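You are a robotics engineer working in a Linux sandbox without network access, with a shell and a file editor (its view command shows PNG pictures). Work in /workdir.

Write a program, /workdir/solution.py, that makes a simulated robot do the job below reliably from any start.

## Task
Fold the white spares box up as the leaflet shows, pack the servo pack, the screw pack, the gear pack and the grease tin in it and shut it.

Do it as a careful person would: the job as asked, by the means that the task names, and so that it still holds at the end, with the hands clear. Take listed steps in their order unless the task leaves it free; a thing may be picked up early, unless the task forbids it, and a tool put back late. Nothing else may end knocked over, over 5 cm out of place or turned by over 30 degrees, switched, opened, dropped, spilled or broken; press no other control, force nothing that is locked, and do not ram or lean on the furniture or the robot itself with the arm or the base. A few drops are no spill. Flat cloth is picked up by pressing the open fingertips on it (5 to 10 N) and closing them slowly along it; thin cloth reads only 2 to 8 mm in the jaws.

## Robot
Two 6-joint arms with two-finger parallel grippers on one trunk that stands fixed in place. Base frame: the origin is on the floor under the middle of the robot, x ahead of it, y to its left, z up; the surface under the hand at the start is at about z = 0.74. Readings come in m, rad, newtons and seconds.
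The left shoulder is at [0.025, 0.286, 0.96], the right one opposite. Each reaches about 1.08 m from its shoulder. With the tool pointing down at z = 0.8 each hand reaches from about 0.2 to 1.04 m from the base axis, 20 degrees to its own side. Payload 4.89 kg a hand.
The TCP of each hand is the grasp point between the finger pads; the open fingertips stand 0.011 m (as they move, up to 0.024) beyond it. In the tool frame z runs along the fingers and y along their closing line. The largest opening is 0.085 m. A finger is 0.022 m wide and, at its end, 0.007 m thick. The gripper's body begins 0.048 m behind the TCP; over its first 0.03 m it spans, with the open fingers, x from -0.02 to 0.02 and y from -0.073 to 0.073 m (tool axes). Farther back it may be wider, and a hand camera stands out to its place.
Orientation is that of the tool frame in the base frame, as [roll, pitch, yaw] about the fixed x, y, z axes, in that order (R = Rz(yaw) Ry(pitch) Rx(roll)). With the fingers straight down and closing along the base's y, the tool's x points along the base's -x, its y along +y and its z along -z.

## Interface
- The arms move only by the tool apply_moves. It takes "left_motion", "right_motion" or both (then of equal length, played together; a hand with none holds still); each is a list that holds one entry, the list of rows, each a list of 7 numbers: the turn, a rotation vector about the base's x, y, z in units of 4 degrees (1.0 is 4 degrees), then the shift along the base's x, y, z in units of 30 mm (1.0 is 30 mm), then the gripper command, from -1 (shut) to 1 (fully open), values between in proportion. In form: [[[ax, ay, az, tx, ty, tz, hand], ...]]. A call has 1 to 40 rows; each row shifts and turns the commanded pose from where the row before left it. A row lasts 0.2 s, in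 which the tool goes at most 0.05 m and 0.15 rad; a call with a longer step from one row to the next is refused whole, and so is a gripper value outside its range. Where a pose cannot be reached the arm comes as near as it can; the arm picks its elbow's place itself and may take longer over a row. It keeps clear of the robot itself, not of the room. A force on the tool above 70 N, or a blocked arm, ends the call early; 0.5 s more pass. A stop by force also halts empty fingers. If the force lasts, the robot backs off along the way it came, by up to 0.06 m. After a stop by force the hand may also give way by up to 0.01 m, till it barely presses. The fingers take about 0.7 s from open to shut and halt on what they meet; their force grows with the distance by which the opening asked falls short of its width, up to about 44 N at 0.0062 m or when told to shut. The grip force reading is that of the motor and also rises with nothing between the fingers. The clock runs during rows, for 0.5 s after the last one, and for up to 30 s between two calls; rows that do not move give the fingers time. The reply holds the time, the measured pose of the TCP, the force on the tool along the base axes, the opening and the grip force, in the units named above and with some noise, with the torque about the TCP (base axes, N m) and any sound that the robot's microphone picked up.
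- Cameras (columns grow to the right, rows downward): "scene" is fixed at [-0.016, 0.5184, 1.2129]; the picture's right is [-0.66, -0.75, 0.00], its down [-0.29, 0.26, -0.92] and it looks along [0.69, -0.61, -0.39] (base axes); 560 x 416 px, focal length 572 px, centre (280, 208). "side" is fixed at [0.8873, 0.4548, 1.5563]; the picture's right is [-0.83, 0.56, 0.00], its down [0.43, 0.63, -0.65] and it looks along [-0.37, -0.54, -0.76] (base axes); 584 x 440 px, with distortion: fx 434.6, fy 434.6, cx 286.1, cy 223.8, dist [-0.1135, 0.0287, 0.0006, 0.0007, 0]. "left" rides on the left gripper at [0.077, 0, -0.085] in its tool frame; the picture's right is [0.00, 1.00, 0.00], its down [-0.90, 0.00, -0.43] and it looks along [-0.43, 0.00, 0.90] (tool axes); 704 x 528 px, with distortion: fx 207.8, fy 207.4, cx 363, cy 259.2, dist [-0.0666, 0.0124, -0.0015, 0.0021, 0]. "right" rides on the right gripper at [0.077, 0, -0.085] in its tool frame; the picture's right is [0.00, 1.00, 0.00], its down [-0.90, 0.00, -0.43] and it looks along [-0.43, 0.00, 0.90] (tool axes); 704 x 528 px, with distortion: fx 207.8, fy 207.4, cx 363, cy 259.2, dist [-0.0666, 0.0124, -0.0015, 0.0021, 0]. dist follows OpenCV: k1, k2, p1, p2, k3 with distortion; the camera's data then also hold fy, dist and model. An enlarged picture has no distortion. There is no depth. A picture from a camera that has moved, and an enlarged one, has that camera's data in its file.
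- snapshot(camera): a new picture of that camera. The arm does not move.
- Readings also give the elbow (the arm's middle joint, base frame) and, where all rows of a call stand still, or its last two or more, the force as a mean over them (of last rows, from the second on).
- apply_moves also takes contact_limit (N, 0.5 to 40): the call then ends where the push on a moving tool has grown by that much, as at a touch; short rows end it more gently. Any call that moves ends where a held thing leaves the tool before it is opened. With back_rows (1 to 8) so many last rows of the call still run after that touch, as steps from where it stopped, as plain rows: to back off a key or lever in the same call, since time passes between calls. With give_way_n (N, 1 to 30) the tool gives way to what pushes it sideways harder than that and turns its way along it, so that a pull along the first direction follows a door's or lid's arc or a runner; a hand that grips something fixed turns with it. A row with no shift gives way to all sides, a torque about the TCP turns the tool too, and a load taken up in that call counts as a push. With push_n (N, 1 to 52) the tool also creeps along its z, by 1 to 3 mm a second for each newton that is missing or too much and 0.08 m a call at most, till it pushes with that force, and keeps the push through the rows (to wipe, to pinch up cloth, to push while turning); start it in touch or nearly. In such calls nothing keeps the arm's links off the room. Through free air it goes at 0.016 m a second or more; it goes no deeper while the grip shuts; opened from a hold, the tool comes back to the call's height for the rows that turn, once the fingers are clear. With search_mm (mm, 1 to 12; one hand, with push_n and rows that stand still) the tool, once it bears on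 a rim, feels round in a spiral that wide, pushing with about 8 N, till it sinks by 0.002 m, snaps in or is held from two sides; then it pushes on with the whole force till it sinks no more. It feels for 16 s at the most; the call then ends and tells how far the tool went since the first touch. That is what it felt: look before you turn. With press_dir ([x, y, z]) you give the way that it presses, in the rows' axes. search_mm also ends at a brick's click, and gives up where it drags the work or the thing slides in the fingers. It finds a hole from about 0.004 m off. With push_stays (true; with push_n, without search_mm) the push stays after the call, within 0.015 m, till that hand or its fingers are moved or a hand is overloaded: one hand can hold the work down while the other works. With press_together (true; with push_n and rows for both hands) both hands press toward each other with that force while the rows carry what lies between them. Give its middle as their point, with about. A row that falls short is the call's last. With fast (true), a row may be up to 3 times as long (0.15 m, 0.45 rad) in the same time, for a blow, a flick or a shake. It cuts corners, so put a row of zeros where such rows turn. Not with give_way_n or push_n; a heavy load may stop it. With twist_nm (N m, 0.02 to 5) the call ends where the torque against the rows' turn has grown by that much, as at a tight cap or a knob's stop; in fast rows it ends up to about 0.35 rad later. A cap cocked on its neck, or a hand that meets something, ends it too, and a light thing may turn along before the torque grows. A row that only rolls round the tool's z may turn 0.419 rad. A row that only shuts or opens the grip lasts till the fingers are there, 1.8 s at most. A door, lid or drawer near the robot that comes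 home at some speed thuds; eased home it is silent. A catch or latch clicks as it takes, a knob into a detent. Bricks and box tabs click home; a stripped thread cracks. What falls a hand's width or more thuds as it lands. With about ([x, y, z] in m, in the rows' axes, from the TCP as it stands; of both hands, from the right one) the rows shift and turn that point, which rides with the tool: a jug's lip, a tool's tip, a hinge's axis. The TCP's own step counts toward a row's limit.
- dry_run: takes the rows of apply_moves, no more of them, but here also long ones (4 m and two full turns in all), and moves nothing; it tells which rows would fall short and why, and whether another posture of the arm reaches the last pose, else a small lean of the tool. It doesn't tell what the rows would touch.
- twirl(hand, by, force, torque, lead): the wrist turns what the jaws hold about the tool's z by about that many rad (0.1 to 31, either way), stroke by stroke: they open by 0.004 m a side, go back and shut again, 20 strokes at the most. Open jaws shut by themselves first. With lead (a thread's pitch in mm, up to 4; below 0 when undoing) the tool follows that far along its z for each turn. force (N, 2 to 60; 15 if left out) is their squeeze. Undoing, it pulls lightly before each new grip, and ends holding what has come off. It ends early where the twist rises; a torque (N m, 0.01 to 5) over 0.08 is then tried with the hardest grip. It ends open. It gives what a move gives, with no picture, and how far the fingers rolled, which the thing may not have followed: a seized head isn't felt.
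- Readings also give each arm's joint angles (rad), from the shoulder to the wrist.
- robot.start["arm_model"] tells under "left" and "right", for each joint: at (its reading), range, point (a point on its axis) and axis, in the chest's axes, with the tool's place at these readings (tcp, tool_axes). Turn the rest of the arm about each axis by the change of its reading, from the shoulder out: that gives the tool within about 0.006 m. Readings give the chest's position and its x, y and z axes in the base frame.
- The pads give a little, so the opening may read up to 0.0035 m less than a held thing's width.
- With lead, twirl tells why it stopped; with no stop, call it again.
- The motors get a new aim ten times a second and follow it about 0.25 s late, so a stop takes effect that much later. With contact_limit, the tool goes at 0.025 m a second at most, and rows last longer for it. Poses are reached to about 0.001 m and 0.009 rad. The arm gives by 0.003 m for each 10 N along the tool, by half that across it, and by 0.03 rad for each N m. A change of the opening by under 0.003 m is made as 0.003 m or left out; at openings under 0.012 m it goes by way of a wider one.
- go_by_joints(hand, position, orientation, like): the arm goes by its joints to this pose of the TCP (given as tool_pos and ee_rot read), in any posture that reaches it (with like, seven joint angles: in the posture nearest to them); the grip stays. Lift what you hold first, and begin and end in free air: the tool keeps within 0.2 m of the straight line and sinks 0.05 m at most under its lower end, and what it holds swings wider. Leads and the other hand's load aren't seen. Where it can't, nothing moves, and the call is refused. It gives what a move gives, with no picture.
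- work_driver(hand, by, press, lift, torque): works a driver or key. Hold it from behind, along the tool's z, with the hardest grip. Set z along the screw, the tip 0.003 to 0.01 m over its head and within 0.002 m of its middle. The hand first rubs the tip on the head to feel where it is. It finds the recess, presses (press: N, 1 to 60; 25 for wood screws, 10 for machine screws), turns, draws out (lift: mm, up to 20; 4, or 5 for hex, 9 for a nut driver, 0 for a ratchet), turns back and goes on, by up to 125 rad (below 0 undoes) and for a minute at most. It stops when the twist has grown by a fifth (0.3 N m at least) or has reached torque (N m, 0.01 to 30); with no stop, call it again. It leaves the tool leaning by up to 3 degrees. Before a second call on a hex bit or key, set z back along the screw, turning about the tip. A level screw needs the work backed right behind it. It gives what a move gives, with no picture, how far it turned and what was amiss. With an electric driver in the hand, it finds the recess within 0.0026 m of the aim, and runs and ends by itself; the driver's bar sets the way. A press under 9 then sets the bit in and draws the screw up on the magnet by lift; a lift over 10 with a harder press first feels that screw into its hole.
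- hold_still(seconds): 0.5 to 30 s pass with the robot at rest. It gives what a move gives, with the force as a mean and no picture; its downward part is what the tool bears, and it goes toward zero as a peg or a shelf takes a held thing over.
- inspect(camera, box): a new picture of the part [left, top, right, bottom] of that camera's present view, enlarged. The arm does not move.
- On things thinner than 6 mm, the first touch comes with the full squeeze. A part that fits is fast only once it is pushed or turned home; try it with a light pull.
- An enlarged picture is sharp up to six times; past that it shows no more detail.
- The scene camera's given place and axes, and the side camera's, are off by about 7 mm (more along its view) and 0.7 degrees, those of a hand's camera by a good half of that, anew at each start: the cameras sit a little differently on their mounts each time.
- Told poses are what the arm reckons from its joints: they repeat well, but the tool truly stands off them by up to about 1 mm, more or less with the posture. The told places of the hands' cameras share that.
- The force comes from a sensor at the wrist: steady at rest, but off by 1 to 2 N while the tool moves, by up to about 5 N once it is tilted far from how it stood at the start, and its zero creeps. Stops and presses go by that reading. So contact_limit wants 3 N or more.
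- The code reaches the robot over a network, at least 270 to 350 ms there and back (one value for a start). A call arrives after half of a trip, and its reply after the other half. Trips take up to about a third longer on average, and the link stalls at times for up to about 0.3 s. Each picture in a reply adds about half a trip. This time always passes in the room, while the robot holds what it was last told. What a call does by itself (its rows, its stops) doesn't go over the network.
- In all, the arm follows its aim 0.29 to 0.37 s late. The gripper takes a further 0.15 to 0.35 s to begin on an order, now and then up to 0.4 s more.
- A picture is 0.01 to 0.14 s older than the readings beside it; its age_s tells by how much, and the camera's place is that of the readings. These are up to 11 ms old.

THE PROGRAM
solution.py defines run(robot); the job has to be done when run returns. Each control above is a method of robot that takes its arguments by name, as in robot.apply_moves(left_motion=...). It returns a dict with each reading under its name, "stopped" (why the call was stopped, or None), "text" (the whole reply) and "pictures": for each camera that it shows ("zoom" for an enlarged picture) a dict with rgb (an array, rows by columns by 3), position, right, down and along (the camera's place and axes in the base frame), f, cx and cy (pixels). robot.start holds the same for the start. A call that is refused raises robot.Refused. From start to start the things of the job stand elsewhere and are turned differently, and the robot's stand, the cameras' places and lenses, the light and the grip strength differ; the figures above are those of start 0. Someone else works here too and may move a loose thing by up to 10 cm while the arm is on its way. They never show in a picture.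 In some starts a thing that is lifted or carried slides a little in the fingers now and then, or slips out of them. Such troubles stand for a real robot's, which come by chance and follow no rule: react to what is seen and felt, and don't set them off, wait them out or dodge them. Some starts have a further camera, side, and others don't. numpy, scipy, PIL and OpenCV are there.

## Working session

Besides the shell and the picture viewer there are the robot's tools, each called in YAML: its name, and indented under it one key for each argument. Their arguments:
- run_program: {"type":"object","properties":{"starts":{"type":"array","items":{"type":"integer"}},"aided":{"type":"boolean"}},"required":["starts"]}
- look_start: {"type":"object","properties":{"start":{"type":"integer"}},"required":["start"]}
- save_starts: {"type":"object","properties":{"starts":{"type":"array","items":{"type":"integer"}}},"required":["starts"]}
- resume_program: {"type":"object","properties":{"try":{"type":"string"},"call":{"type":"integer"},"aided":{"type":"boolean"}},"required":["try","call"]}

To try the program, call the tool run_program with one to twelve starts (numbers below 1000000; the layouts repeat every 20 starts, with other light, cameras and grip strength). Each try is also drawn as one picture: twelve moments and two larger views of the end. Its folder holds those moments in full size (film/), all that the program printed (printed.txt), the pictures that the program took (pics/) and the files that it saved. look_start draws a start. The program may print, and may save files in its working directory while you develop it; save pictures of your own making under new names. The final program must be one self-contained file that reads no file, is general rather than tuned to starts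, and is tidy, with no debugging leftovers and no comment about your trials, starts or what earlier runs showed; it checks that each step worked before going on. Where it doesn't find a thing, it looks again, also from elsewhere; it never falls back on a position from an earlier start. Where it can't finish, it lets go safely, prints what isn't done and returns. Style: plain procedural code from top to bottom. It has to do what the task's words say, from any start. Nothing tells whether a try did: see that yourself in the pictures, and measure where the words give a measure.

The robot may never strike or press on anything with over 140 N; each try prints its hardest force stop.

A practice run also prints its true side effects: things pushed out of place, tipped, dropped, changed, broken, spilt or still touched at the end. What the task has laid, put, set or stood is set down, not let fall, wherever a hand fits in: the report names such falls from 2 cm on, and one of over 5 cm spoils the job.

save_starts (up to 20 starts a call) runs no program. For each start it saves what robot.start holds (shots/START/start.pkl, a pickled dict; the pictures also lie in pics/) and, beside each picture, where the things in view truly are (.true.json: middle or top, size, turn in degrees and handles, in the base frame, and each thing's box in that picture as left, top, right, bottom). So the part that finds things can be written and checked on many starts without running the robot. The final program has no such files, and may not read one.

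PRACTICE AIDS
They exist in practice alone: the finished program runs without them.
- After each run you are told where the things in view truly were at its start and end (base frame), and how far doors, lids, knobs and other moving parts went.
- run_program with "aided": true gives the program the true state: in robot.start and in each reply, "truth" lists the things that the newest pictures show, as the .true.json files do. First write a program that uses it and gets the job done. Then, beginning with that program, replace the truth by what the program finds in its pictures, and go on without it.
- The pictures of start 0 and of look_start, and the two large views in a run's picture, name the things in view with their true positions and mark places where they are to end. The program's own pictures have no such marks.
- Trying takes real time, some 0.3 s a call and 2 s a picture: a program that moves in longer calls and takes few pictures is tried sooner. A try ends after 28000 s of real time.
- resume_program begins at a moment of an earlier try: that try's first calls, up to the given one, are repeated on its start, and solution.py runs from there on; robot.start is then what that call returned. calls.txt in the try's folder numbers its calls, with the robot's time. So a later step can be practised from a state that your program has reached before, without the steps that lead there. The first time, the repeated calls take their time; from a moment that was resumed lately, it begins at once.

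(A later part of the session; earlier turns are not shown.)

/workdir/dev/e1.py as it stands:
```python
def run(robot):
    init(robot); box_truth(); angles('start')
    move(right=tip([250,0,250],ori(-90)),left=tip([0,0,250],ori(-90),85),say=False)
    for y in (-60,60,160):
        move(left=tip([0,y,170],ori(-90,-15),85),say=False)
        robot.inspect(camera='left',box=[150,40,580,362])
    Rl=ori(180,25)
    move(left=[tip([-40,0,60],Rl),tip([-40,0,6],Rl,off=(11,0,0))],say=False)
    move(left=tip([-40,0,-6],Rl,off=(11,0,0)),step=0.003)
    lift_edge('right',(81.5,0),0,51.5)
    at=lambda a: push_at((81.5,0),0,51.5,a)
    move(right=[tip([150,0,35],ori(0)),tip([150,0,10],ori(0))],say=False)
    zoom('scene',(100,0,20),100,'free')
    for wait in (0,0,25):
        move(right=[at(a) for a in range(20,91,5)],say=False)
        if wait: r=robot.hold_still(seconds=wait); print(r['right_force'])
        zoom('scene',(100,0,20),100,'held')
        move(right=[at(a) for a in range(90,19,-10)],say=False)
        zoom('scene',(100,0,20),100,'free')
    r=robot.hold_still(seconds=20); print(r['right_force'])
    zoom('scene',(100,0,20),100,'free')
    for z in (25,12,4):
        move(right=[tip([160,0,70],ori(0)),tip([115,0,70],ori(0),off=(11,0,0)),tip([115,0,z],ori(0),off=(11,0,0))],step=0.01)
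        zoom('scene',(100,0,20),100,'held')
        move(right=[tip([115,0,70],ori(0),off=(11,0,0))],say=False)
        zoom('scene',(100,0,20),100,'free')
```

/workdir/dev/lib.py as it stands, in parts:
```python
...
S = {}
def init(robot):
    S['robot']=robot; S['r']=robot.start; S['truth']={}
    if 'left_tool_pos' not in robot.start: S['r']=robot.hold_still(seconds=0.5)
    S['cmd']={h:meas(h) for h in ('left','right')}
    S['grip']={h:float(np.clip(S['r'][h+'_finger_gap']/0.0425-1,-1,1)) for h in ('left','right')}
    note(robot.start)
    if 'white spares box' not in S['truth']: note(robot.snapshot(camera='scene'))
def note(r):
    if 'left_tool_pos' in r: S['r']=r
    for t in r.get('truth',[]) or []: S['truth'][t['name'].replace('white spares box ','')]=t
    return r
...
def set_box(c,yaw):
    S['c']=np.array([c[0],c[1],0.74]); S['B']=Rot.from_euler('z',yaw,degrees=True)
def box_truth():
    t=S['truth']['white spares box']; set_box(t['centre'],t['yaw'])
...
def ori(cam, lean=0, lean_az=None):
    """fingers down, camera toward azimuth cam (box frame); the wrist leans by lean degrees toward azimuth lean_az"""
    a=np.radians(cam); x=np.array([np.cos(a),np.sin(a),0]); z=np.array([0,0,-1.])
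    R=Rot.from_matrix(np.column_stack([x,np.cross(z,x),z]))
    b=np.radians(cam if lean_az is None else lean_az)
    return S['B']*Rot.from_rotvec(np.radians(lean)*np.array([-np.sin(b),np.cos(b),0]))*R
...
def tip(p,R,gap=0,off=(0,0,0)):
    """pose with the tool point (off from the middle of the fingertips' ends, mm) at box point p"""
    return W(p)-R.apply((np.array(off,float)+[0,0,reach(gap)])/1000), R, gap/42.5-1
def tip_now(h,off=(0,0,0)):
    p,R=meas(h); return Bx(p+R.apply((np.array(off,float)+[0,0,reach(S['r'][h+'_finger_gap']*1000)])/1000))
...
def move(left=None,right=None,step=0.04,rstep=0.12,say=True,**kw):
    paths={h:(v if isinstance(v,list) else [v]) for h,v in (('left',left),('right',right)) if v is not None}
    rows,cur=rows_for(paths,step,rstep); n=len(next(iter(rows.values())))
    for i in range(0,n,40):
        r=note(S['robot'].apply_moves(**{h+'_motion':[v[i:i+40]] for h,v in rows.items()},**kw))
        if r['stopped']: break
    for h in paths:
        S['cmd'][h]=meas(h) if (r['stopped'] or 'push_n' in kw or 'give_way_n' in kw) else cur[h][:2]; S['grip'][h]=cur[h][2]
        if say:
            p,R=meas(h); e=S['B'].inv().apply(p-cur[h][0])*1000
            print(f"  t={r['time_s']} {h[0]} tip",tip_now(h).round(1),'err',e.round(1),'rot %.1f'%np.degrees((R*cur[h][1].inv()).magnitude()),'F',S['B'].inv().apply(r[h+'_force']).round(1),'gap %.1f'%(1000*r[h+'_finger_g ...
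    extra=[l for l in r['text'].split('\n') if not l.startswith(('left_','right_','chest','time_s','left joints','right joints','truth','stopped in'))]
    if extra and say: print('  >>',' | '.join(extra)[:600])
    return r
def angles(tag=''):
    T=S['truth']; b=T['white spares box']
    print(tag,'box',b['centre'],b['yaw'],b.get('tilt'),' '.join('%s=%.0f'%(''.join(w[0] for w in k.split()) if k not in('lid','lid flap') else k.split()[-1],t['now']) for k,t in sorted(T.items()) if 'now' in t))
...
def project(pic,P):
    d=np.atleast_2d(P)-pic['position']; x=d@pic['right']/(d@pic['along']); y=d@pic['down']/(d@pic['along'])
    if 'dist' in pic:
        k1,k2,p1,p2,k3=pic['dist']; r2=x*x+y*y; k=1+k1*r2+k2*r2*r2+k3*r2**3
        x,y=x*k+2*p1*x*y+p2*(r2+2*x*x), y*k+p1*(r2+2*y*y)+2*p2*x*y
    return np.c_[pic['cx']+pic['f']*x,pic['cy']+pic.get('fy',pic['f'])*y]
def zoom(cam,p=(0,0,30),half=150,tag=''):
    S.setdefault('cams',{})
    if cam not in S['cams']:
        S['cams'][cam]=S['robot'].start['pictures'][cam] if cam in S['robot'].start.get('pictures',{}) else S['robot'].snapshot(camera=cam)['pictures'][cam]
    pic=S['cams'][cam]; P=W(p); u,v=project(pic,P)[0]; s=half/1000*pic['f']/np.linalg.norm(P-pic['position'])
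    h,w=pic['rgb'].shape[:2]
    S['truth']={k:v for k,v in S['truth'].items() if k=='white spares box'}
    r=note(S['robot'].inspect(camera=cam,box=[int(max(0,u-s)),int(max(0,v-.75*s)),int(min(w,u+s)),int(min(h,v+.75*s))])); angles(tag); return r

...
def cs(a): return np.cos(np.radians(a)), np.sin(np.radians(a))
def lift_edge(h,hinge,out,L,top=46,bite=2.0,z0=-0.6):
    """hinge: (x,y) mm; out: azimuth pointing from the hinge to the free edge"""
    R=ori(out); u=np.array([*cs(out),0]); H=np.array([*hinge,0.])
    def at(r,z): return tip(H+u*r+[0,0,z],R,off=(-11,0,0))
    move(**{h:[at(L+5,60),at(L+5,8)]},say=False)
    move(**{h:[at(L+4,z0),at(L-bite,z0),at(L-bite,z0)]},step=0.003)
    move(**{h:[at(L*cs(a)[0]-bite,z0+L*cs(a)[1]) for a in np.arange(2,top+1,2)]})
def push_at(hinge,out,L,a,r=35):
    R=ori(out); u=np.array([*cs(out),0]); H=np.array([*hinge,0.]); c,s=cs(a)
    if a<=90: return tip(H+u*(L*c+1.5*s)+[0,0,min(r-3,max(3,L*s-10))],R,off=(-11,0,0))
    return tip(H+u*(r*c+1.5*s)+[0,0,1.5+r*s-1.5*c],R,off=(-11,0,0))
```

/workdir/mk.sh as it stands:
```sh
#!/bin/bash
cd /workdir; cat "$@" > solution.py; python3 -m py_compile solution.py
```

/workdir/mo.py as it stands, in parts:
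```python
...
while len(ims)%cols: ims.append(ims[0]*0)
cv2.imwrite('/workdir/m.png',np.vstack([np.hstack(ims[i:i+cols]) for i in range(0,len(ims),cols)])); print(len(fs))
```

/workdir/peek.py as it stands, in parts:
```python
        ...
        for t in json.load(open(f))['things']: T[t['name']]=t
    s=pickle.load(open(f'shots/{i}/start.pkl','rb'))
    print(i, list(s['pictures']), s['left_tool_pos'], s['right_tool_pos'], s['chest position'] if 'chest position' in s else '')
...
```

run_program:
  starts: [4]
  aided: true

```text
start 4: the program ran to its end; ended at 121 s after 41 calls; force stops 0; side effects: wb box is still touched; picture: runs/009_start4/film.png
truly, at the start (base frame, m): white spares box middle [0.596, 0.05, 0.741], turned -87.0 degrees; servo pack middle [0.601, 0.328, 0.75], turned -13.0 degrees; white spares box inside top [0.598, 0.05, 0.743], turned -87.0 degrees; screw pack middle [0.611, -0.168, 0.748], turned -135.0 degrees; gear pack middle [0.594, 0.233, 0.748], turned -25.0 degrees; grease tin middle [0.792, -0.189, 0.748], turned -159.0 degrees; white spares box left front ear middle [0.504, 0.153, 0.741], turned to -0.0 degrees (shut 90.0, open 0.0); white spares box right front ear middle [0.514, -0.06, 0.741], turned to -0.0 degrees (shut 90.0, open 0.0); white spares box left side middle [0.592, 0.157, 0.741], turned to -0.0 degrees (shut 90.0, open 0.0); white spares box right side middle [0.601, -0.057, 0.741], turned to -0.0 degrees (shut 90.0, open 0.0); white spares box left back ear middle [0.678, 0.161, 0.741], turned to 0.0 degrees (shut 90.0, open 0.0); white spares box right back ear middle [0.688, -0.053, 0.741], turned to 0.0 degrees (shut 90.0, open 0.0); white spares box front wall middle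 [0.509, 0.046, 0.741], turned to -0.0 degrees (shut 90.0, open 0.0); white spares box wall top middle [0.48, 0.045, 0.741], turned to -0.0 degrees (shut 90.0, open 0.0); white spares box inner wall middle [0.452, 0.044, 0.741], turned to -0.0 degrees (shut 90.0, open 0.0); white spares box back wall middle [0.684, 0.054, 0.741], turned to -0.0 degrees (shut 90.0, open 0.0)
truly, at the end (base frame, m): white spares box middle [0.597, 0.05, 0.741], turned -87.0 degrees; servo pack middle [0.601, 0.328, 0.75], turned -13.0 degrees; white spares box inside top [0.599, 0.05, 0.743], turned -87.0 degrees; screw pack middle [0.611, -0.168, 0.748], turned -135.0 degrees; gear pack middle [0.594, 0.233, 0.748], turned -25.0 degrees; grease tin middle [0.792, -0.189, 0.748], turned -159.0 degrees; white spares box left side middle [0.592, 0.157, 0.742], turned to 0.1 degrees (shut 90.0, open 0.0); white spares box right side middle [0.602, -0.057, 0.742], turned to 0.0 degrees (shut 90.0, open 0.0); white spares box front wall middle [0.51, 0.046, 0.742], turned to 0.0 degrees (shut 90.0, open 0.0); white spares box back wall middle [0.684, 0.054, 0.741], turned to 0.1 degrees (shut 90.0, open 0.0); white spares box left back ear middle [0.679, 0.161, 0.742], turned to 0.1 degrees (shut 90.0, open 0.0); white spares box left front ear middle [0.505, 0.153, 0.742], turned to 0.0 degrees (shut 90.0, open 0.0); white spares box wall top middle [0.481, 0.045, 0.742], turned to -0.0 degrees (shut 90.0, open 0.0); white spares box right front ear middle [0.514, -0.061, 0.742], turned to -0.0 degrees (shut 90.0, open 0.0); white spares box right back ear middle [0.689, -0.053, 0.742], turned to 0.0 degrees (shut 90.0, open 0.0); white spares box inner wall middle [0.453, 0.044, 0.742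], turned to -0.0 degrees (shut 90.0, open 0.0)
truly, parts that move: white spares box left front ear turns from 90 (shut) to 0 (open) degrees: -0 at the start, -0 to -0 on the way, 0 at the end; white spares box right front ear turns from 90 (shut) to 0 (open) degrees: -0 at the start, -0 to -0 on the way, -0 at the end; white spares box left side turns from 90 (shut) to 0 (open) degrees: -0 at the start, -0 to 0.1 on the way, 0.1 at the end; white spares box right side turns from 90 (shut) to 0 (open) degrees: -0 at the start, -0 to -0 on the way, 0 at the end; white spares box left back ear turns from 90 (shut) to 0 (open) degrees: 0 at the start, 0 to 0.1 on the way, 0.1 at the end; white spares box right back ear turns from 90 (shut) to 0 (open) degrees: 0 at the start, 0 to 0 on the way, 0 at the end; white spares box front wall turns from 90 (shut) to 0 (open) degrees: -0 at the start, -0 to -0 on the way, 0 at the end; white spares box wall top turns from 90 (shut) to 0 (open) degrees: -0 at the start, -0 to -0 on the way, -0 at the end
start box [0.596, 0.05, 0.741] -87.0 0 bw=-0 fw=-0 iw=-0 lbe=0 lfe=-0 ls=-0 rbe=0 rfe=-0 rs=-0 wt=-0
  t=15.1 l tip [-30.6   0.8   6.8] err [-0.6  0.8  8.1] rot 0.3 F [-2.  -4.7 18.4] gap 0.0 
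  t=21.7 r tip [143.2  -0.3  -0.4] err [ 1.1 -0.3  0.2] rot 0.2 F [ 3.2 -0.3  2. ] gap 0.0 
  t=27.3 r tip [126.6  -0.5  35.7] err [ 0.3 -0.5 -0.8] rot 0.1 F [-0.1 -0.6 -1. ] gap 0.0 
free box [0.597, 0.05, 0.741] -87.0 0 bw=0 fw=0 iw=-0 lbe=0 lfe=0 ls=0 rbe=0 rfe=-0 rs=0 wt=-0
held box [0.597, 0.05, 0.741] -87.0 0 bw=0 fw=0 iw=-0 lbe=0 lfe=0 ls=0 rbe=0 rfe=-0 rs=0 wt=-0
free box [0.597, 0.05, 0.741] -87.0 0 bw=0 fw=0 iw=-0 lbe=0 lfe=0 ls=0 rbe=0 rfe=-0 rs=0 wt=-0
held box [0.597, 0.05, 0.741] -87.0 0 bw=0 fw=0 iw=-0 lbe=0 lfe=0 ls=0 rbe=0 rfe=-0 rs=0 wt=-0
free box [0.597, 0.05, 0.741] -87.0 0 bw=0 fw=0 iw=-0 lbe=0 lfe=0 ls=0 rbe=0 rfe=-0 rs=0 wt=-0
[-0.2, -0.4, -0.7]
held box [0.597, 0.05, 0.741] -87.0 0 bw=0 fw=0 iw=-0 lbe=0 lfe=0 ls=0 rbe=0 rfe=-0 rs=0 wt=-0
free box [0.597, 0.05, 0.741] -87.0 0 bw=0 fw=0 iw=-0 lbe=0 lfe=0 ls=0 rbe=0 rfe=-0 rs=0 wt=-0
[-0.3, 0.2, 0.3]
free box [0.597, 0.05, 0.741] -87.0 0 bw=0 fw=0 iw=-0 lbe=0 lfe=0 ls=0 rbe=0 rfe=-0 rs=0 wt=-0
  t=104.1 r tip [105.7  -0.3  24.9] err [ 1.6 -0.3 -0.1] rot 0.1 F [-0.9 -0.7 -0.1] gap 0.0 
held box [0.597, 0.05, 0.741] -87.0 0 bw=0 fw=0 iw=-0 lbe=0 lfe=0 ls=0 rbe=0 rfe=-0 rs=0 wt=-0
free box [0.597, 0.05, 0.741] -87.0 0 bw=0 fw=0 iw=-0 lbe=0 lfe=0 ls=0 rbe=0 rfe=-0 rs=0 wt=-0
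  t=111.1 r tip [105.3   0.1  11.9] err [ 1.2  0.1 -0.1] rot 0.2 F [ 0.7 -0.1  0.5] gap 0.0 
held box [0.597, 0.05, 0.741] -87.0 0 bw=0 fw=0 iw=-0 lbe=0 lfe=0 ls=0 rbe=0 rfe=-0 rs=0 wt=-0
free box [0.597, 0.05, 0.741] -87.0 0 bw=0 fw=0 iw=-0 lbe=0 lfe=0 ls=0 rbe=0 rfe=-0 rs=0 wt=-0
  t=118.4 r tip [105.2  -0.    3.8] err [ 1.1 -0.  -0.2] rot 0.1 F [-0.4 -0.1 -0.8] gap 0.0 
held box [0.597, 0.05, 0.741] -87.0 0 bw=0 fw=0 iw=-0 lbe=0 lfe=0 ls=0 rbe=0 rfe=-0 rs=0 wt=-0
free box [0.597, 0.05, 0.741] -87.0 0 bw=0 fw=0 iw=-0 lbe=0 lfe=0 ls=0 rbe=0 rfe=-0 rs=0 wt=-0
```

```bash
cd /workdir; cat > rect.py <<'E'
import sys,glob,json,cv2,numpy as np
exec(open('/workdir/dev/lib.py').read())
def load(f):
    p=json.load(open(f[:-4]+'.json')); p={k:(np.array(v) if isinstance(v,list) else v) for k,v in p.items()}; p['rgb']=cv2.imread(f); return p
def rectify(p,x0,x1,y0,y1,z,k):
    X,Y=np.meshgrid(np.arange(x0,x1,1/k),np.arange(y1,y0,-1/k))
    P=S['c']+S['B'].apply(np.c_[X.ravel(),Y.ravel(),np.full(X.size,z)]/1000)
    uv=project(p,P).astype(np.float32).reshape(*X.shape,2)
    return cv2.remap(p['rgb'],uv[...,0],uv[...,1],cv2.INTER_CUBIC)
if __name__=='__main__':
    set_box([0.5965,0.05],-87.4)
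    fs=sorted(glob.glob('/workdir/runs/009*/pics/*zoom.png'))[:3]
    k=3.2;ims=[]
    for f,(y0,y1) in zip(fs[::-1],((110,285),(-20,130),(-190,0))):
        im=rectify(load(f),-150,150,y0,y1,3,k)
        for x in range(-140,141,20):
            cv2.line(im,(int((x+150)*k),0),(int((x+150)*k),8),(0,0,255),1); cv2.putText(im,str(x),(int((x+150)*k)-12,20),0,.35,(0,0,255),1)
        for y in range(-200,300,10):
            if y0<y<y1: cv2.line(im,(0,int((y1-y)*k)),(12,int((y1-y)*k)),(0,0,255),1); cv2.putText(im,str(y),(14,int((y1-y)*k)+4),0,.35,(0,0,255),1)
        ims.append(im)
    cv2.imwrite('/workdir/m.png',np.vstack(ims))
E
python3 rect.py
```

```text
(no output)
```

View /workdir/m.png

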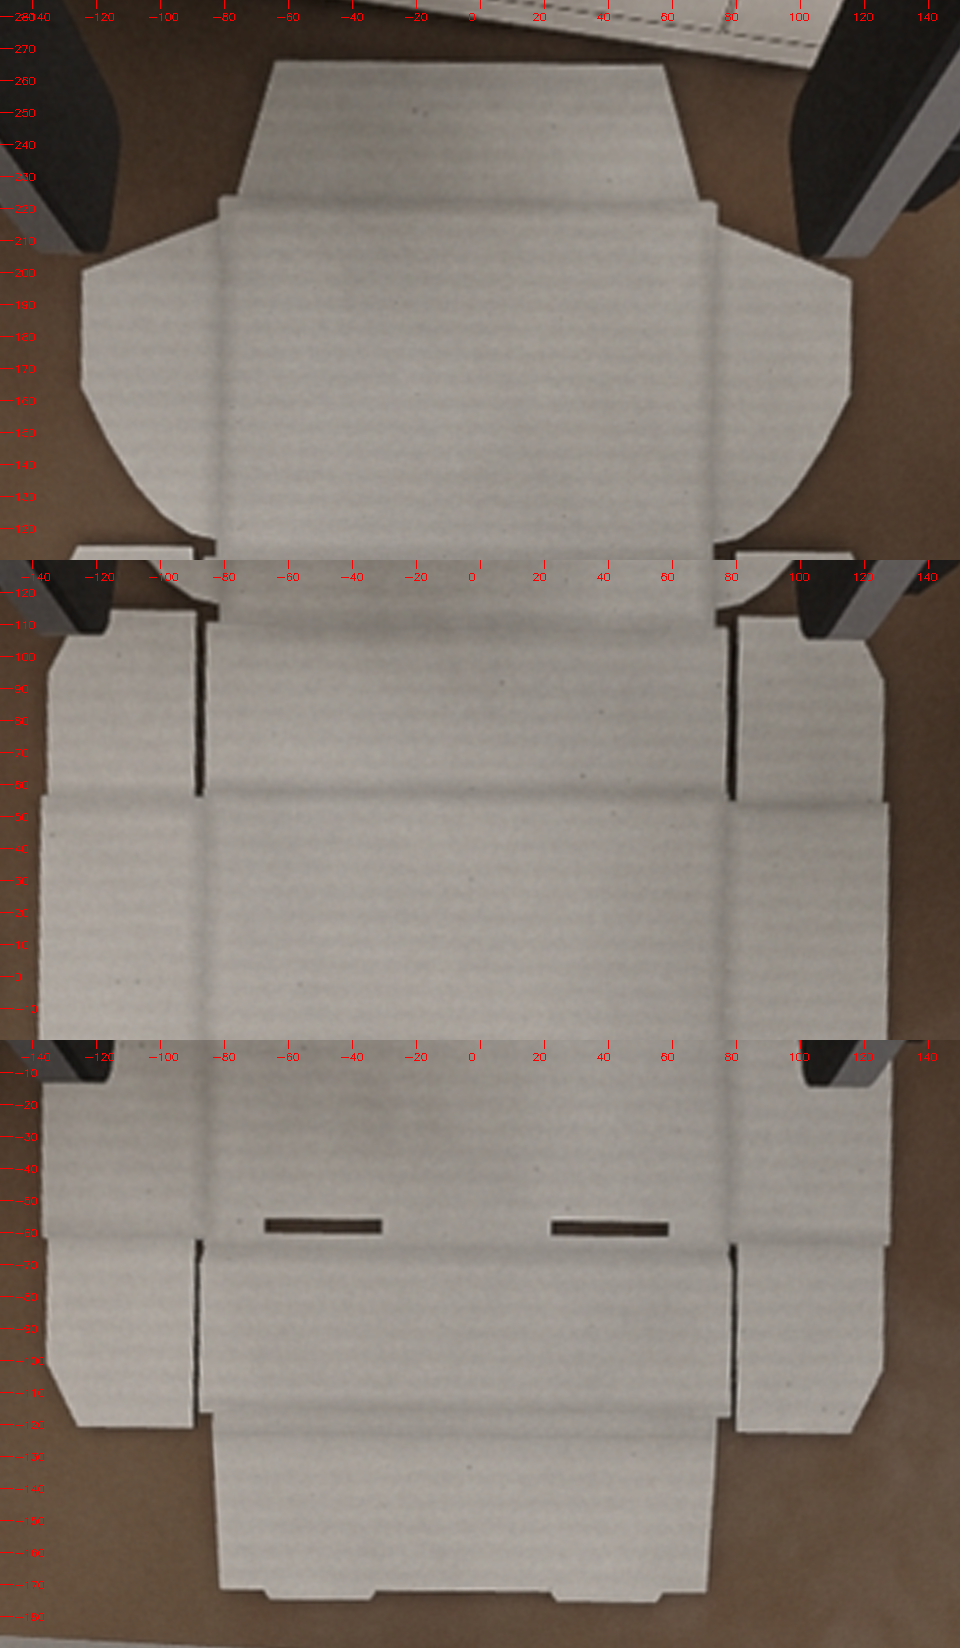

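```bash
cd /workdir; cat > top.py <<'E'
import pickle
exec(open('/workdir/rect.py').read().split("if __name__")[0])
ims=[]
for i in range(20):
    s=pickle.load(open(f'shots/{i}/start.pkl','rb'))
    set_box([0,0],-90)
    acc=[]
    for c in ('left','right','scene','side'):
        p=s['pictures'][c]; im=rectify(p,-550,550,250,1150,0,0.36).astype(float)
        if c in('left','right'):
            m=np.ones(p['rgb'].shape[:2],np.uint8); m[290:]=0
            q=dict(p); q['rgb']=m*255; mm=rectify(q,-550,550,250,1150,0,0.36)>128
            im[~mm]=0
        acc.append(im/np.percentile(im[im>0],97))
    im=np.where(acc[0].sum(2,keepdims=True)>0,acc[0],0); im[:,198:]=acc[1][:,198:]
    im=np.where(im.sum(2,keepdims=True)>0,im,acc[2])
    im=np.clip(im*230,0,255).astype(np.uint8)[:,:,::-1].copy()
    for x in (400,600,800,1000): cv2.line(im,(0,int((1150-x)*.36)),(10,int((1150-x)*.36)),(0,0,255),1); cv2.putText(im,str(x),(10,int((1150-x)*.36)+3),0,.3,(0,0,255),1)
    cv2.putText(im,str(i),(350,25),0,.8,(0,0,255),2); ims.append(im)
cv2.imwrite('m.png',np.vstack([np.hstack(ims[i*4:i*4+4]) for i in range(5)]))
E
python3 top.py
```

```text
(no output)
```

View /workdir/m.png

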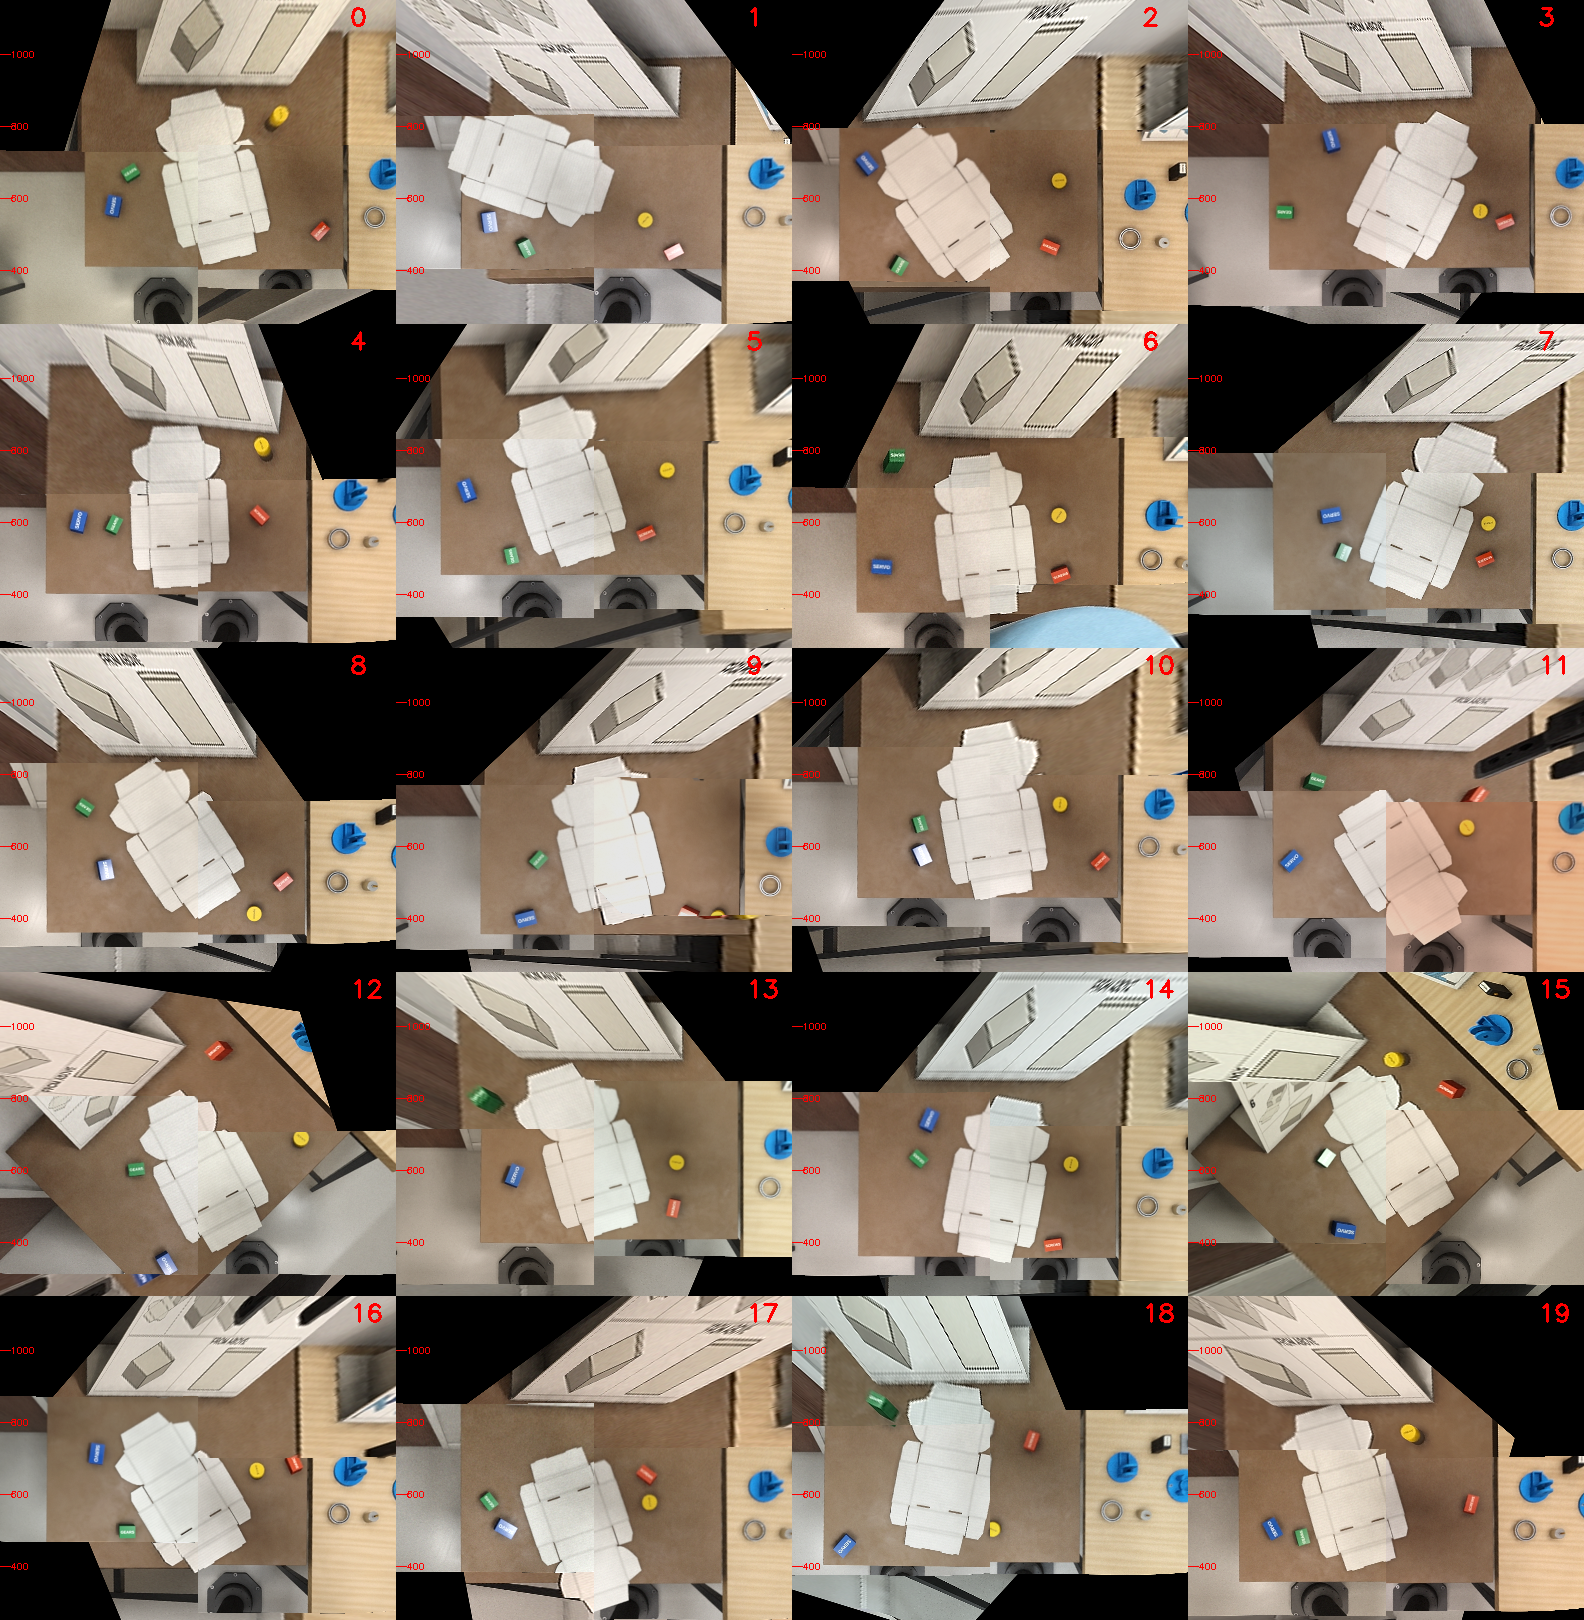

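```bash
cd /workdir; python3 - <<'E'
s=open('dev/lib.py').read()
a=s.index('def lift_edge'); b=s.index('def push_at')
s=s[:a]+'''def lift_edge(h,hinge,out,L,top=46,bite=3.0,z0=-0.6):
    """hinge: (x,y) mm; out: azimuth pointing from the hinge to the free edge"""
    R=ori(out); u=np.array([*cs(out),0]); H=np.array([*hinge,0.])
    def at(r,z): return tip(H+u*r+[0,0,z],R,off=(-11,0,0))
    move(**{h:[at(L+5,70),at(L+5,8)]},say=False)
    move(**{h:[at(L+4,z0),at(L-4,z0),at(L-4,z0)]},step=0.003)
    e=(tip_now(h,(-11,0,0))-H)@u-L; print('   edge off %.1f'%e)
    move(**{h:[at(e+L*cs(a)[0]-bite,z0+L*cs(a)[1]) for a in np.arange(0,top+1,2)]})
'''+s[b:]
open('dev/lib.py','w').write(s)
s=open('dev/e1.py').read()
a=s.index("    move(right=tip([250"); b=s.index("    Rl=ori(180,25)")
s=s[:a]+s[b:]
s=s.replace("move(left=[tip([-40,0,60],Rl),","move(right=tip([150,0,200],ori(0)),left=[tip([-40,0,60],Rl),").replace("zoom('scene',(100,0,20),100,","peek(")
s+='''
def peek(tag):
    r=note(S['robot'].inspect(camera='scene',box=[80,180,460,400])); print(tag,S['truth']['right side']['now'])
'''
open('dev/e1.py','w').write(s)
E
./mk.sh dev/lib.py dev/e1.py
```

```text
(no output)
```

run_program:
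  starts: [4]
  aided: true

```text
start 4: the program ran to its end; ended at 110 s after 34 calls; force stops 0; side effects: wb box is still touched; picture: runs/010_start4/film.png
truly, at the start (base frame, m): white spares box middle [0.596, 0.05, 0.741], turned -87.0 degrees; servo pack middle [0.601, 0.328, 0.75], turned -13.0 degrees; white spares box inside top [0.598, 0.05, 0.743], turned -87.0 degrees; screw pack middle [0.611, -0.168, 0.748], turned -135.0 degrees; gear pack middle [0.594, 0.233, 0.748], turned -25.0 degrees; grease tin middle [0.792, -0.189, 0.748], turned -159.0 degrees; white spares box left front ear middle [0.504, 0.153, 0.741], turned to -0.0 degrees (shut 90.0, open 0.0); white spares box right front ear middle [0.514, -0.06, 0.741], turned to -0.0 degrees (shut 90.0, open 0.0); white spares box left side middle [0.592, 0.157, 0.741], turned to -0.0 degrees (shut 90.0, open 0.0); white spares box right side middle [0.601, -0.057, 0.741], turned to -0.0 degrees (shut 90.0, open 0.0); white spares box left back ear middle [0.678, 0.161, 0.741], turned to 0.0 degrees (shut 90.0, open 0.0); white spares box right back ear middle [0.688, -0.053, 0.741], turned to 0.0 degrees (shut 90.0, open 0.0); white spares box front wall middle [0.509, 0.046, 0.741], turned to -0.0 degrees (shut 90.0, open 0.0); white spares box wall top middle [0.48, 0.045, 0.741], turned to -0.0 degrees (shut 90.0, open 0.0); white spares box inner wall middle [0.452, 0.044, 0.741], turned to -0.0 degrees (shut 90.0, open 0.0); white spares box back wall middle [0.684, 0.054, 0.741], turned to -0.0 degrees (shut 90.0, open 0.0)
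truly, at the end (base frame, m): white spares box middle [0.598, 0.051, 0.741], turned -87.0 degrees; servo pack middle [0.601, 0.328, 0.75], turned -13.0 degrees; white spares box inside top [0.599, 0.051, 0.743], turned -87.0 degrees; screw pack middle [0.611, -0.168, 0.748], turned -135.0 degrees; gear pack middle [0.594, 0.233, 0.748], turned -25.0 degrees; grease tin middle [0.792, -0.189, 0.748], turned -159.0 degrees; white spares box left side middle [0.593, 0.158, 0.742], turned to 0.1 degrees (shut 90.0, open 0.0); white spares box right side middle [0.602, -0.055, 0.751], turned to 21.3 degrees (shut 90.0, open 0.0); white spares box front wall middle [0.51, 0.047, 0.742], turned to 0.0 degrees (shut 90.0, open 0.0); white spares box back wall middle [0.685, 0.055, 0.741], turned to 0.1 degrees (shut 90.0, open 0.0); white spares box left front ear middle [0.505, 0.154, 0.742], turned to 0.0 degrees (shut 90.0, open 0.0); white spares box left back ear middle [0.679, 0.161, 0.742], turned to 0.1 degrees (shut 90.0, open 0.0); white spares box right back ear middle [0.689, -0.051, 0.751], turned to 0.0 degrees (shut 90.0, open 0.0); white spares box right front ear middle [0.515, -0.059, 0.751], turned to -0.0 degrees (shut 90.0, open 0.0); white spares box wall top middle [0.482, 0.045, 0.742], turned to -0.0 degrees (shut 90.0, open 0.0); white spares box inner wall middle [0.453, 0.044, 0.742], turned to -0.0 degrees (shut 90.0, open 0.0)
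truly, parts that move: white spares box left front ear turns from 90 (shut) to 0 (open) degrees: -0 at the start, -0 to -0 on the way, 0 at the end; white spares box right front ear turns from 90 (shut) to 0 (open) degrees: -0 at the start, -0 to -0 on the way, -0 at the end; white spares box left side turns from 90 (shut) to 0 (open) degrees: -0 at the start, -0 to 0.1 on the way, 0.1 at the end; white spares box right side turns from 90 (shut) to 0 (open) degrees: -0 at the start, -0 to 88.9 on the way, 21.3 at the end; white spares box left back ear turns from 90 (shut) to 0 (open) degrees: 0 at the start, 0 to 0.1 on the way, 0.1 at the end; white spares box right back ear turns from 90 (shut) to 0 (open) degrees: 0 at the start, 0 to 0 on the way, 0 at the end; white spares box front wall turns from 90 (shut) to 0 (open) degrees: -0 at the start, -0 to -0 on the way, 0 at the end; white spares box wall top turns from 90 (shut) to 0 (open) degrees: -0 at the start, -0 to -0 on the way, -0 at the end
start box [0.596, 0.05, 0.741] -87.0 0 bw=-0 fw=-0 iw=-0 lbe=0 lfe=-0 ls=-0 rbe=0 rfe=-0 rs=-0 wt=-0
  t=6.1 l tip [-30.4   0.2   6.8] err [-0.5  0.1  8.1] rot 0.3 F [-1.7 -5.1 21.5] gap 0.0 
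  t=10.7 r tip [143.2   0.2  -0. ] err [3.  0.3 0.6] rot 0.6 F [ 6.5 -1.3  1.9] gap 0.0 
   edge off -0.8
  t=16.5 r tip [126.9   0.4  37.7] err [2.2 0.5 1.2] rot 0.6 F [ 6.8 -0.2  1.4] gap 0.0 
free 18.0
held 88.7
free 45.1
held 88.9
free 47.9
[0.6, -2.1, -0.6]
held 88.2
free 50.7
[-0.3, 0.6, 0.5]
free 50.7
  t=93.3 r tip [104.7   0.1  26.2] err [0.7 0.2 1.2] rot 0.3 F [-0.5  0.1  0.2] gap 0.0 
held 33.8
free 40.0
  t=100.3 r tip [105.4   0.2  13. ] err [1.4 0.2 1. ] rot 0.2 F [-0.5 -1.1  1.2] gap 0.0 
held 16.4
free 32.8
  t=107.5 r tip [105.3   0.7   5.7] err [1.3 0.7 1.7] rot 0.3 F [ 1.1 -0.5  1.6] gap 0.0 
held 4.9
free 21.3
```

```bash
cd /workdir; cat > dev/steps.py <<'E'
HAND={-1:'left',1:'right'}
def press(s,x=40,y=0,lean=25,az=None):
    h=HAND[s]; R=ori((90-90*s) if az is None else az,lean)
    move(**{h:[tip([s*x,y,110],R,off=(11,0,0)),tip([s*x,y,7],R,off=(11,0,0))]},say=False)
    move(**{h:tip([s*x,y,-6],R,off=(11,0,0))},step=0.004,say=False)
def park(s,out=150,z=130):
    h=HAND[s]; p,R=S['cmd'][h]; q=tip_now(h)
    move(**{h:[(p+[0,0,max(0,(100-q[2])/1000)],R,S['grip'][h]),tip([s*out,0,z],ori(90-90*s))]},say=False)
def side(s,top=139):
    h=HAND[s]; out=90-90*s; H=(s*81.5,0)
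    lift_edge(h,H,out,51.3,top=50)
    at=lambda a: push_at(H,out,51.3,a)
    move(**{h:[tip([s*150,0,40],ori(out)),tip([s*150,0,6],ori(out))]+[at(a) for a in range(15,top,6)]+[at(top)]*12},say=True)
    move(**{h:[at(100),tip([s*115,0,60],ori(out)),tip([s*115,0,100],ori(out))]},say=False)
def ear(s,e,end=40,gap=42):
    h=HAND[s]; R=ori(-90)
    def at(x,y,z=30): return tip([s*(x+gap/2+3.5),e*y,z],R,gap)
    move(**{h:[at(104,98,100),at(104,98)]},say=False)
    move(**{h:[at(75,98),at(54,88),at(51,70),at(52,end)]+[at(52,end)]*8},step=0.008)
    move(**{h:[at(50,62),at(50,62,100)]},say=False)
def walls():
    park(-1); press(1); side(-1); park(1); press(-1); side(1); zoom('scene',tag='sides')
    ear(1,1); ear(1,-1); zoom('scene',tag='right ears'); park(1); park(-1); press(1); ear(-1,1); ear(-1,-1); park(-1); zoom('scene',tag='ears')
E
cat > dev/e1.py <<'E'
def run(robot):
    init(robot); box_truth(); angles('start')
    walls()
    park(1); zoom('scene'); zoom('side')
E
./mk.sh dev/lib.py dev/steps.py dev/e1.py
```

```text
(no output)
```

run_program:
  starts: [4]
  aided: true

```text
start 4: the program ran to its end; ended at 118 s after 39 calls; force stops 0; side effects: none; picture: runs/011_start4/film.png
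truly, at the start (base frame, m): white spares box middle [0.596, 0.05, 0.741], turned -87.0 degrees; servo pack middle [0.601, 0.328, 0.75], turned -13.0 degrees; white spares box inside top [0.598, 0.05, 0.743], turned -87.0 degrees; screw pack middle [0.611, -0.168, 0.748], turned -135.0 degrees; gear pack middle [0.594, 0.233, 0.748], turned -25.0 degrees; grease tin middle [0.792, -0.189, 0.748], turned -159.0 degrees; white spares box left front ear middle [0.504, 0.153, 0.741], turned to -0.0 degrees (shut 90.0, open 0.0); white spares box right front ear middle [0.514, -0.06, 0.741], turned to -0.0 degrees (shut 90.0, open 0.0); white spares box left side middle [0.592, 0.157, 0.741], turned to -0.0 degrees (shut 90.0, open 0.0); white spares box right side middle [0.601, -0.057, 0.741], turned to -0.0 degrees (shut 90.0, open 0.0); white spares box left back ear middle [0.678, 0.161, 0.741], turned to 0.0 degrees (shut 90.0, open 0.0); white spares box right back ear middle [0.688, -0.053, 0.741], turned to 0.0 degrees (shut 90.0, open 0.0); white spares box front wall middle [0.509, 0.046, 0.741], turned to -0.0 degrees (shut 90.0, open 0.0); white spares box wall top middle [0.48, 0.045, 0.741], turned to -0.0 degrees (shut 90.0, open 0.0); white spares box inner wall middle [0.452, 0.044, 0.741], turned to -0.0 degrees (shut 90.0, open 0.0); white spares box back wall middle [0.684, 0.054, 0.741], turned to -0.0 degrees (shut 90.0, open 0.0)
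truly, at the end (base frame, m): white spares box middle [0.598, 0.05, 0.741], turned -84.0 degrees; servo pack middle [0.601, 0.328, 0.75], turned -13.0 degrees; white spares box inside top [0.6, 0.05, 0.743], turned -84.0 degrees; screw pack middle [0.611, -0.168, 0.748], turned -135.0 degrees; gear pack middle [0.516, 0.239, 0.748], turned -19.0 degrees; grease tin middle [0.792, -0.189, 0.748], turned -159.0 degrees; white spares box left side middle [0.589, 0.136, 0.767], turned to 78.1 degrees (shut 90.0, open 0.0); white spares box right side middle [0.607, -0.038, 0.766], turned to 74.6 degrees (shut 90.0, open 0.0); white spares box left back ear middle [0.675, 0.146, 0.766], turned to -1.3 degrees (shut 90.0, open 0.0); white spares box right front ear middle [0.52, -0.045, 0.767], turned to 4.5 degrees (shut 90.0, open 0.0); white spares box left front ear middle [0.502, 0.128, 0.766], turned to -1.3 degrees (shut 90.0, open 0.0); white spares box right back ear middle [0.694, -0.029, 0.766], turned to 0.2 degrees (shut 90.0, open 0.0); white spares box back wall middle [0.685, 0.059, 0.742], turned to 0.0 degrees (shut 90.0, open 0.0); white spares box front wall middle [0.511, 0.041, 0.741], turned to 0.0 degrees (shut 90.0, open 0.0); white spares box left lid wing middle [0.759, 0.163, 0.742], turned to 0.2 degrees (shut 90.0, open 0.0); white spares box wall top middle [0.483, 0.038, 0.742], turned to 0.3 degrees (shut 90.0, open 0.0)
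truly, parts that move: white spares box left front ear turns from 90 (shut) to 0 (open) degrees: -0 at the start, -3.2 to -0 on the way, -1.3 at the end; white spares box right front ear turns from 90 (shut) to 0 (open) degrees: -0 at the start, -1.5 to 4.6 on the way, 4.5 at the end; white spares box left side turns from 90 (shut) to 0 (open) degrees: -0 at the start, -0 to 136.1 on the way, 78.1 at the end; white spares box right side turns from 90 (shut) to 0 (open) degrees: -0 at the start, -0 to 135.1 on the way, 74.6 at the end; white spares box left back ear turns from 90 (shut) to 0 (open) degrees: 0 at the start, -3.1 to 1.4 on the way, -1.3 at the end; white spares box right back ear turns from 90 (shut) to 0 (open) degrees: 0 at the start, -1.5 to 1.1 on the way, 0.2 at the end; white spares box front wall turns from 90 (shut) to 0 (open) degrees: -0 at the start, -0 to 0.6 on the way, 0 at the end; white spares box wall top turns from 90 (shut) to 0 (open) degrees: -0 at the start, -0 to 0.5 on the way, 0.3 at the end
start box [0.596, 0.05, 0.741] -87.0 0 bw=-0 fw=-0 iw=-0 lbe=0 lfe=-0 ls=-0 rbe=0 rfe=-0 rs=-0 wt=-0
  t=14.1 l tip [-143.9    0.3   -0.1] err [-3.9  0.3  0.5] rot 0.5 F [-10.9  -0.7   3.9] gap 0.0 
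   edge off 0.1
  t=20.3 l tip [-125.5    0.2   39.8] err [-2.8  0.2  1.1] rot 0.3 F [-7.4 -0.2  4.2] gap 0.0 
  t=28.3 l tip [-68.5   0.2  26.3] err [-1.4  0.2  0.7] rot 0.2 F [-4.1  1.3  3.3] gap 0.0 
  t=41.1 r tip [143.5   0.1  -0.3] err [3.4 0.1 0.3] rot 0.6 F [ 9.  -2.5  3.5] gap 0.0 
   edge off -0.3
  t=47.3 r tip [124.9   0.9  39.7] err [2.6 0.9 1. ] rot 0.5 F [ 7.  -0.4  3.1] gap 0.0 
  t=55.3 r tip [68.4 -0.  26.6] err [1.2 0.  1. ] rot 0.3 F [ 4.4 -1.   2. ] gap 0.0 
sides box [0.598, 0.05, 0.741] -87.0 0 bw=0 fw=0 iw=-0 lbe=-1 lfe=-1 ls=75 rbe=-1 rfe=-1 rs=75 wt=-0
  t=67.4 r tip [77.2 39.4 30.7] err [ 0.7 -0.6  0.7] rot 0.2 F [-0.4  0.  -0.4] gap 42.3 
  t=76.8 r tip [ 77.3 -40.7  30.2] err [ 0.9 -0.7  0.2] rot 0.2 F [-0.4 -0.1 -0.7] gap 42.3 
right ears box [0.599, 0.051, 0.741] -87.0 0 bw=0 fw=1 iw=1 lbe=-1 lfe=-1 ls=75 rbe=0 rfe=5 rs=75 wt=0
  t=99.2 l tip [-76.5  40.7  28.8] err [-0.1  0.7 -1.2] rot 0.3 F [-0.8  0.5  0.1] gap 42.0 
  t=108.8 l tip [-76.7 -38.7  29.5] err [-0.2  1.3 -0.5] rot 0.3 F [-2.   1.5  1.5] gap 42.0 
ears box [0.599, 0.05, 0.741] -84.0 0 bw=0 fw=0 iw=1 lbe=-1 lfe=-1 ls=78 rbe=0 rfe=4 rs=75 wt=0
 box [0.598, 0.05, 0.741] -84.0 0 bw=0 fw=0 lbe=-1 lfe=-1 llw=0 ls=78 rbe=0 rfe=4 rs=75 wt=0
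 box [0.598, 0.05, 0.741] -84.0 0 bw=0 fw=0 lbe=-1 lfe=-1 llw=0 ls=78 rbe=0 rfe=4 rs=75 wt=0
```

View /workdir/runs/011_start4/film.png

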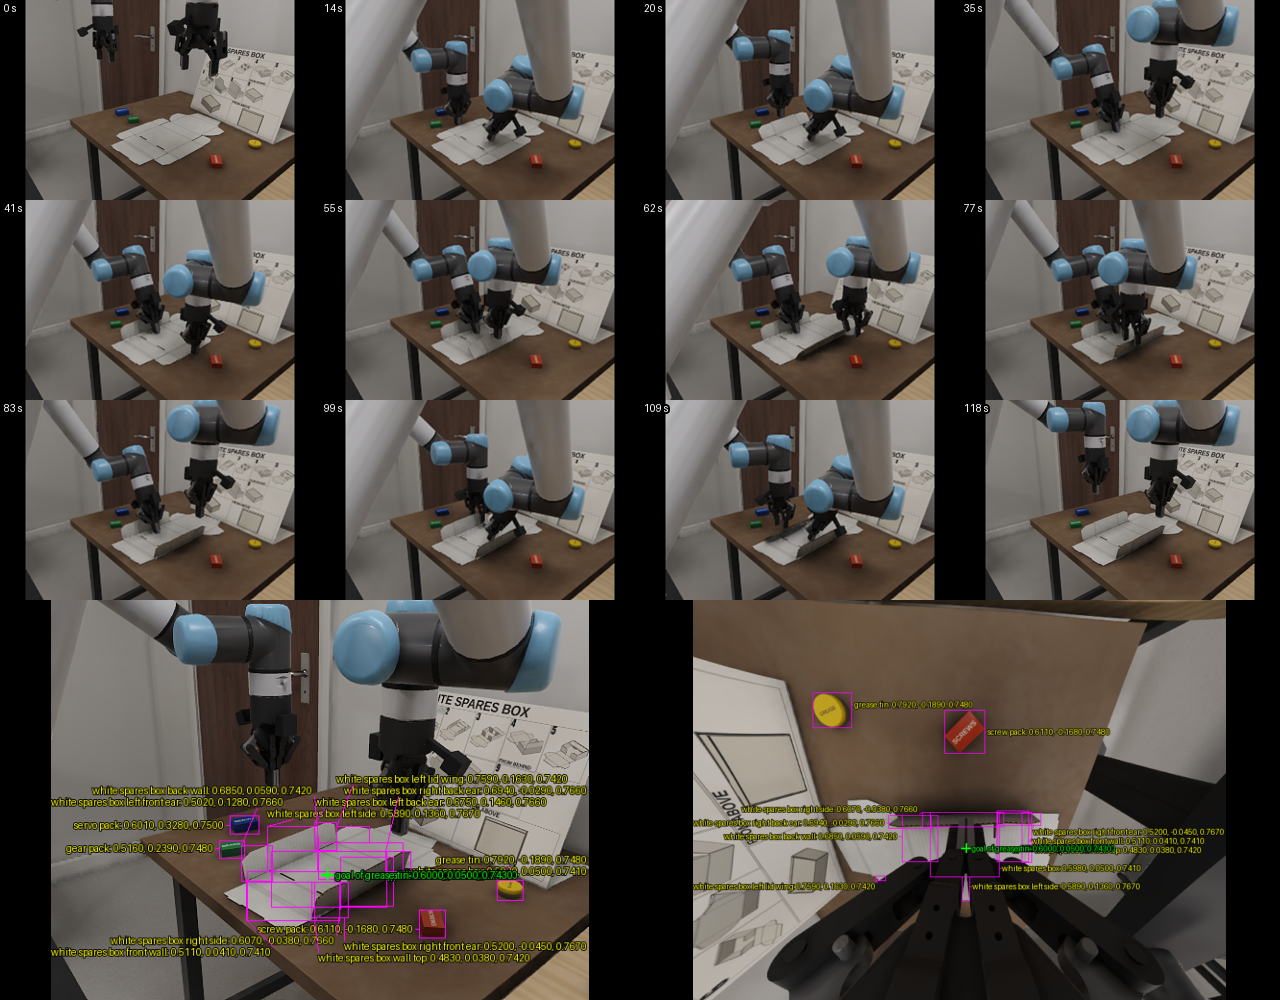

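```bash
cd /workdir; cat runs/011_start4/calls.txt | tr '\n' ';' | sed 's/apply_moves//g'; ls runs/011_start4/film
```

```text
1 3.7 s ;2 8.1 s ;3 9.9 s ;4 11.7 s ;5 14.1 s ;6 20.3 s ;7 28.3 s ;8 30.1 s ;9 32.5 s ;10 34.9 s ;11 36.9 s ;12 38.7 s ;13 41.1 s ;14 47.3 s ;15 55.3 s ;16 57.1 s ;17 57.5 s inspect;18 62.0 s ;19 67.4 s ;20 69.0 s ;21 71.4 s ;22 76.8 s ;23 78.4 s ;24 78.7 s inspect;25 82.9 s ;26 85.4 s ;27 87.8 s ;28 89.6 s ;29 93.8 s ;30 99.2 s ;31 101.0 s ;32 103.4 s ;33 108.8 s ;34 110.3 s ;35 114.3 s ;36 114.7 s inspect;37 117.3 s ;38 117.6 s inspect;39 118.1 s inspect;00_0s.png
01_14s.png
02_20s.png
03_35s.png
04_41s.png
05_55s.png
06_62s.png
07_77s.png
08_83s.png
09_99s.png
10_109s.png
11_118s.png
```

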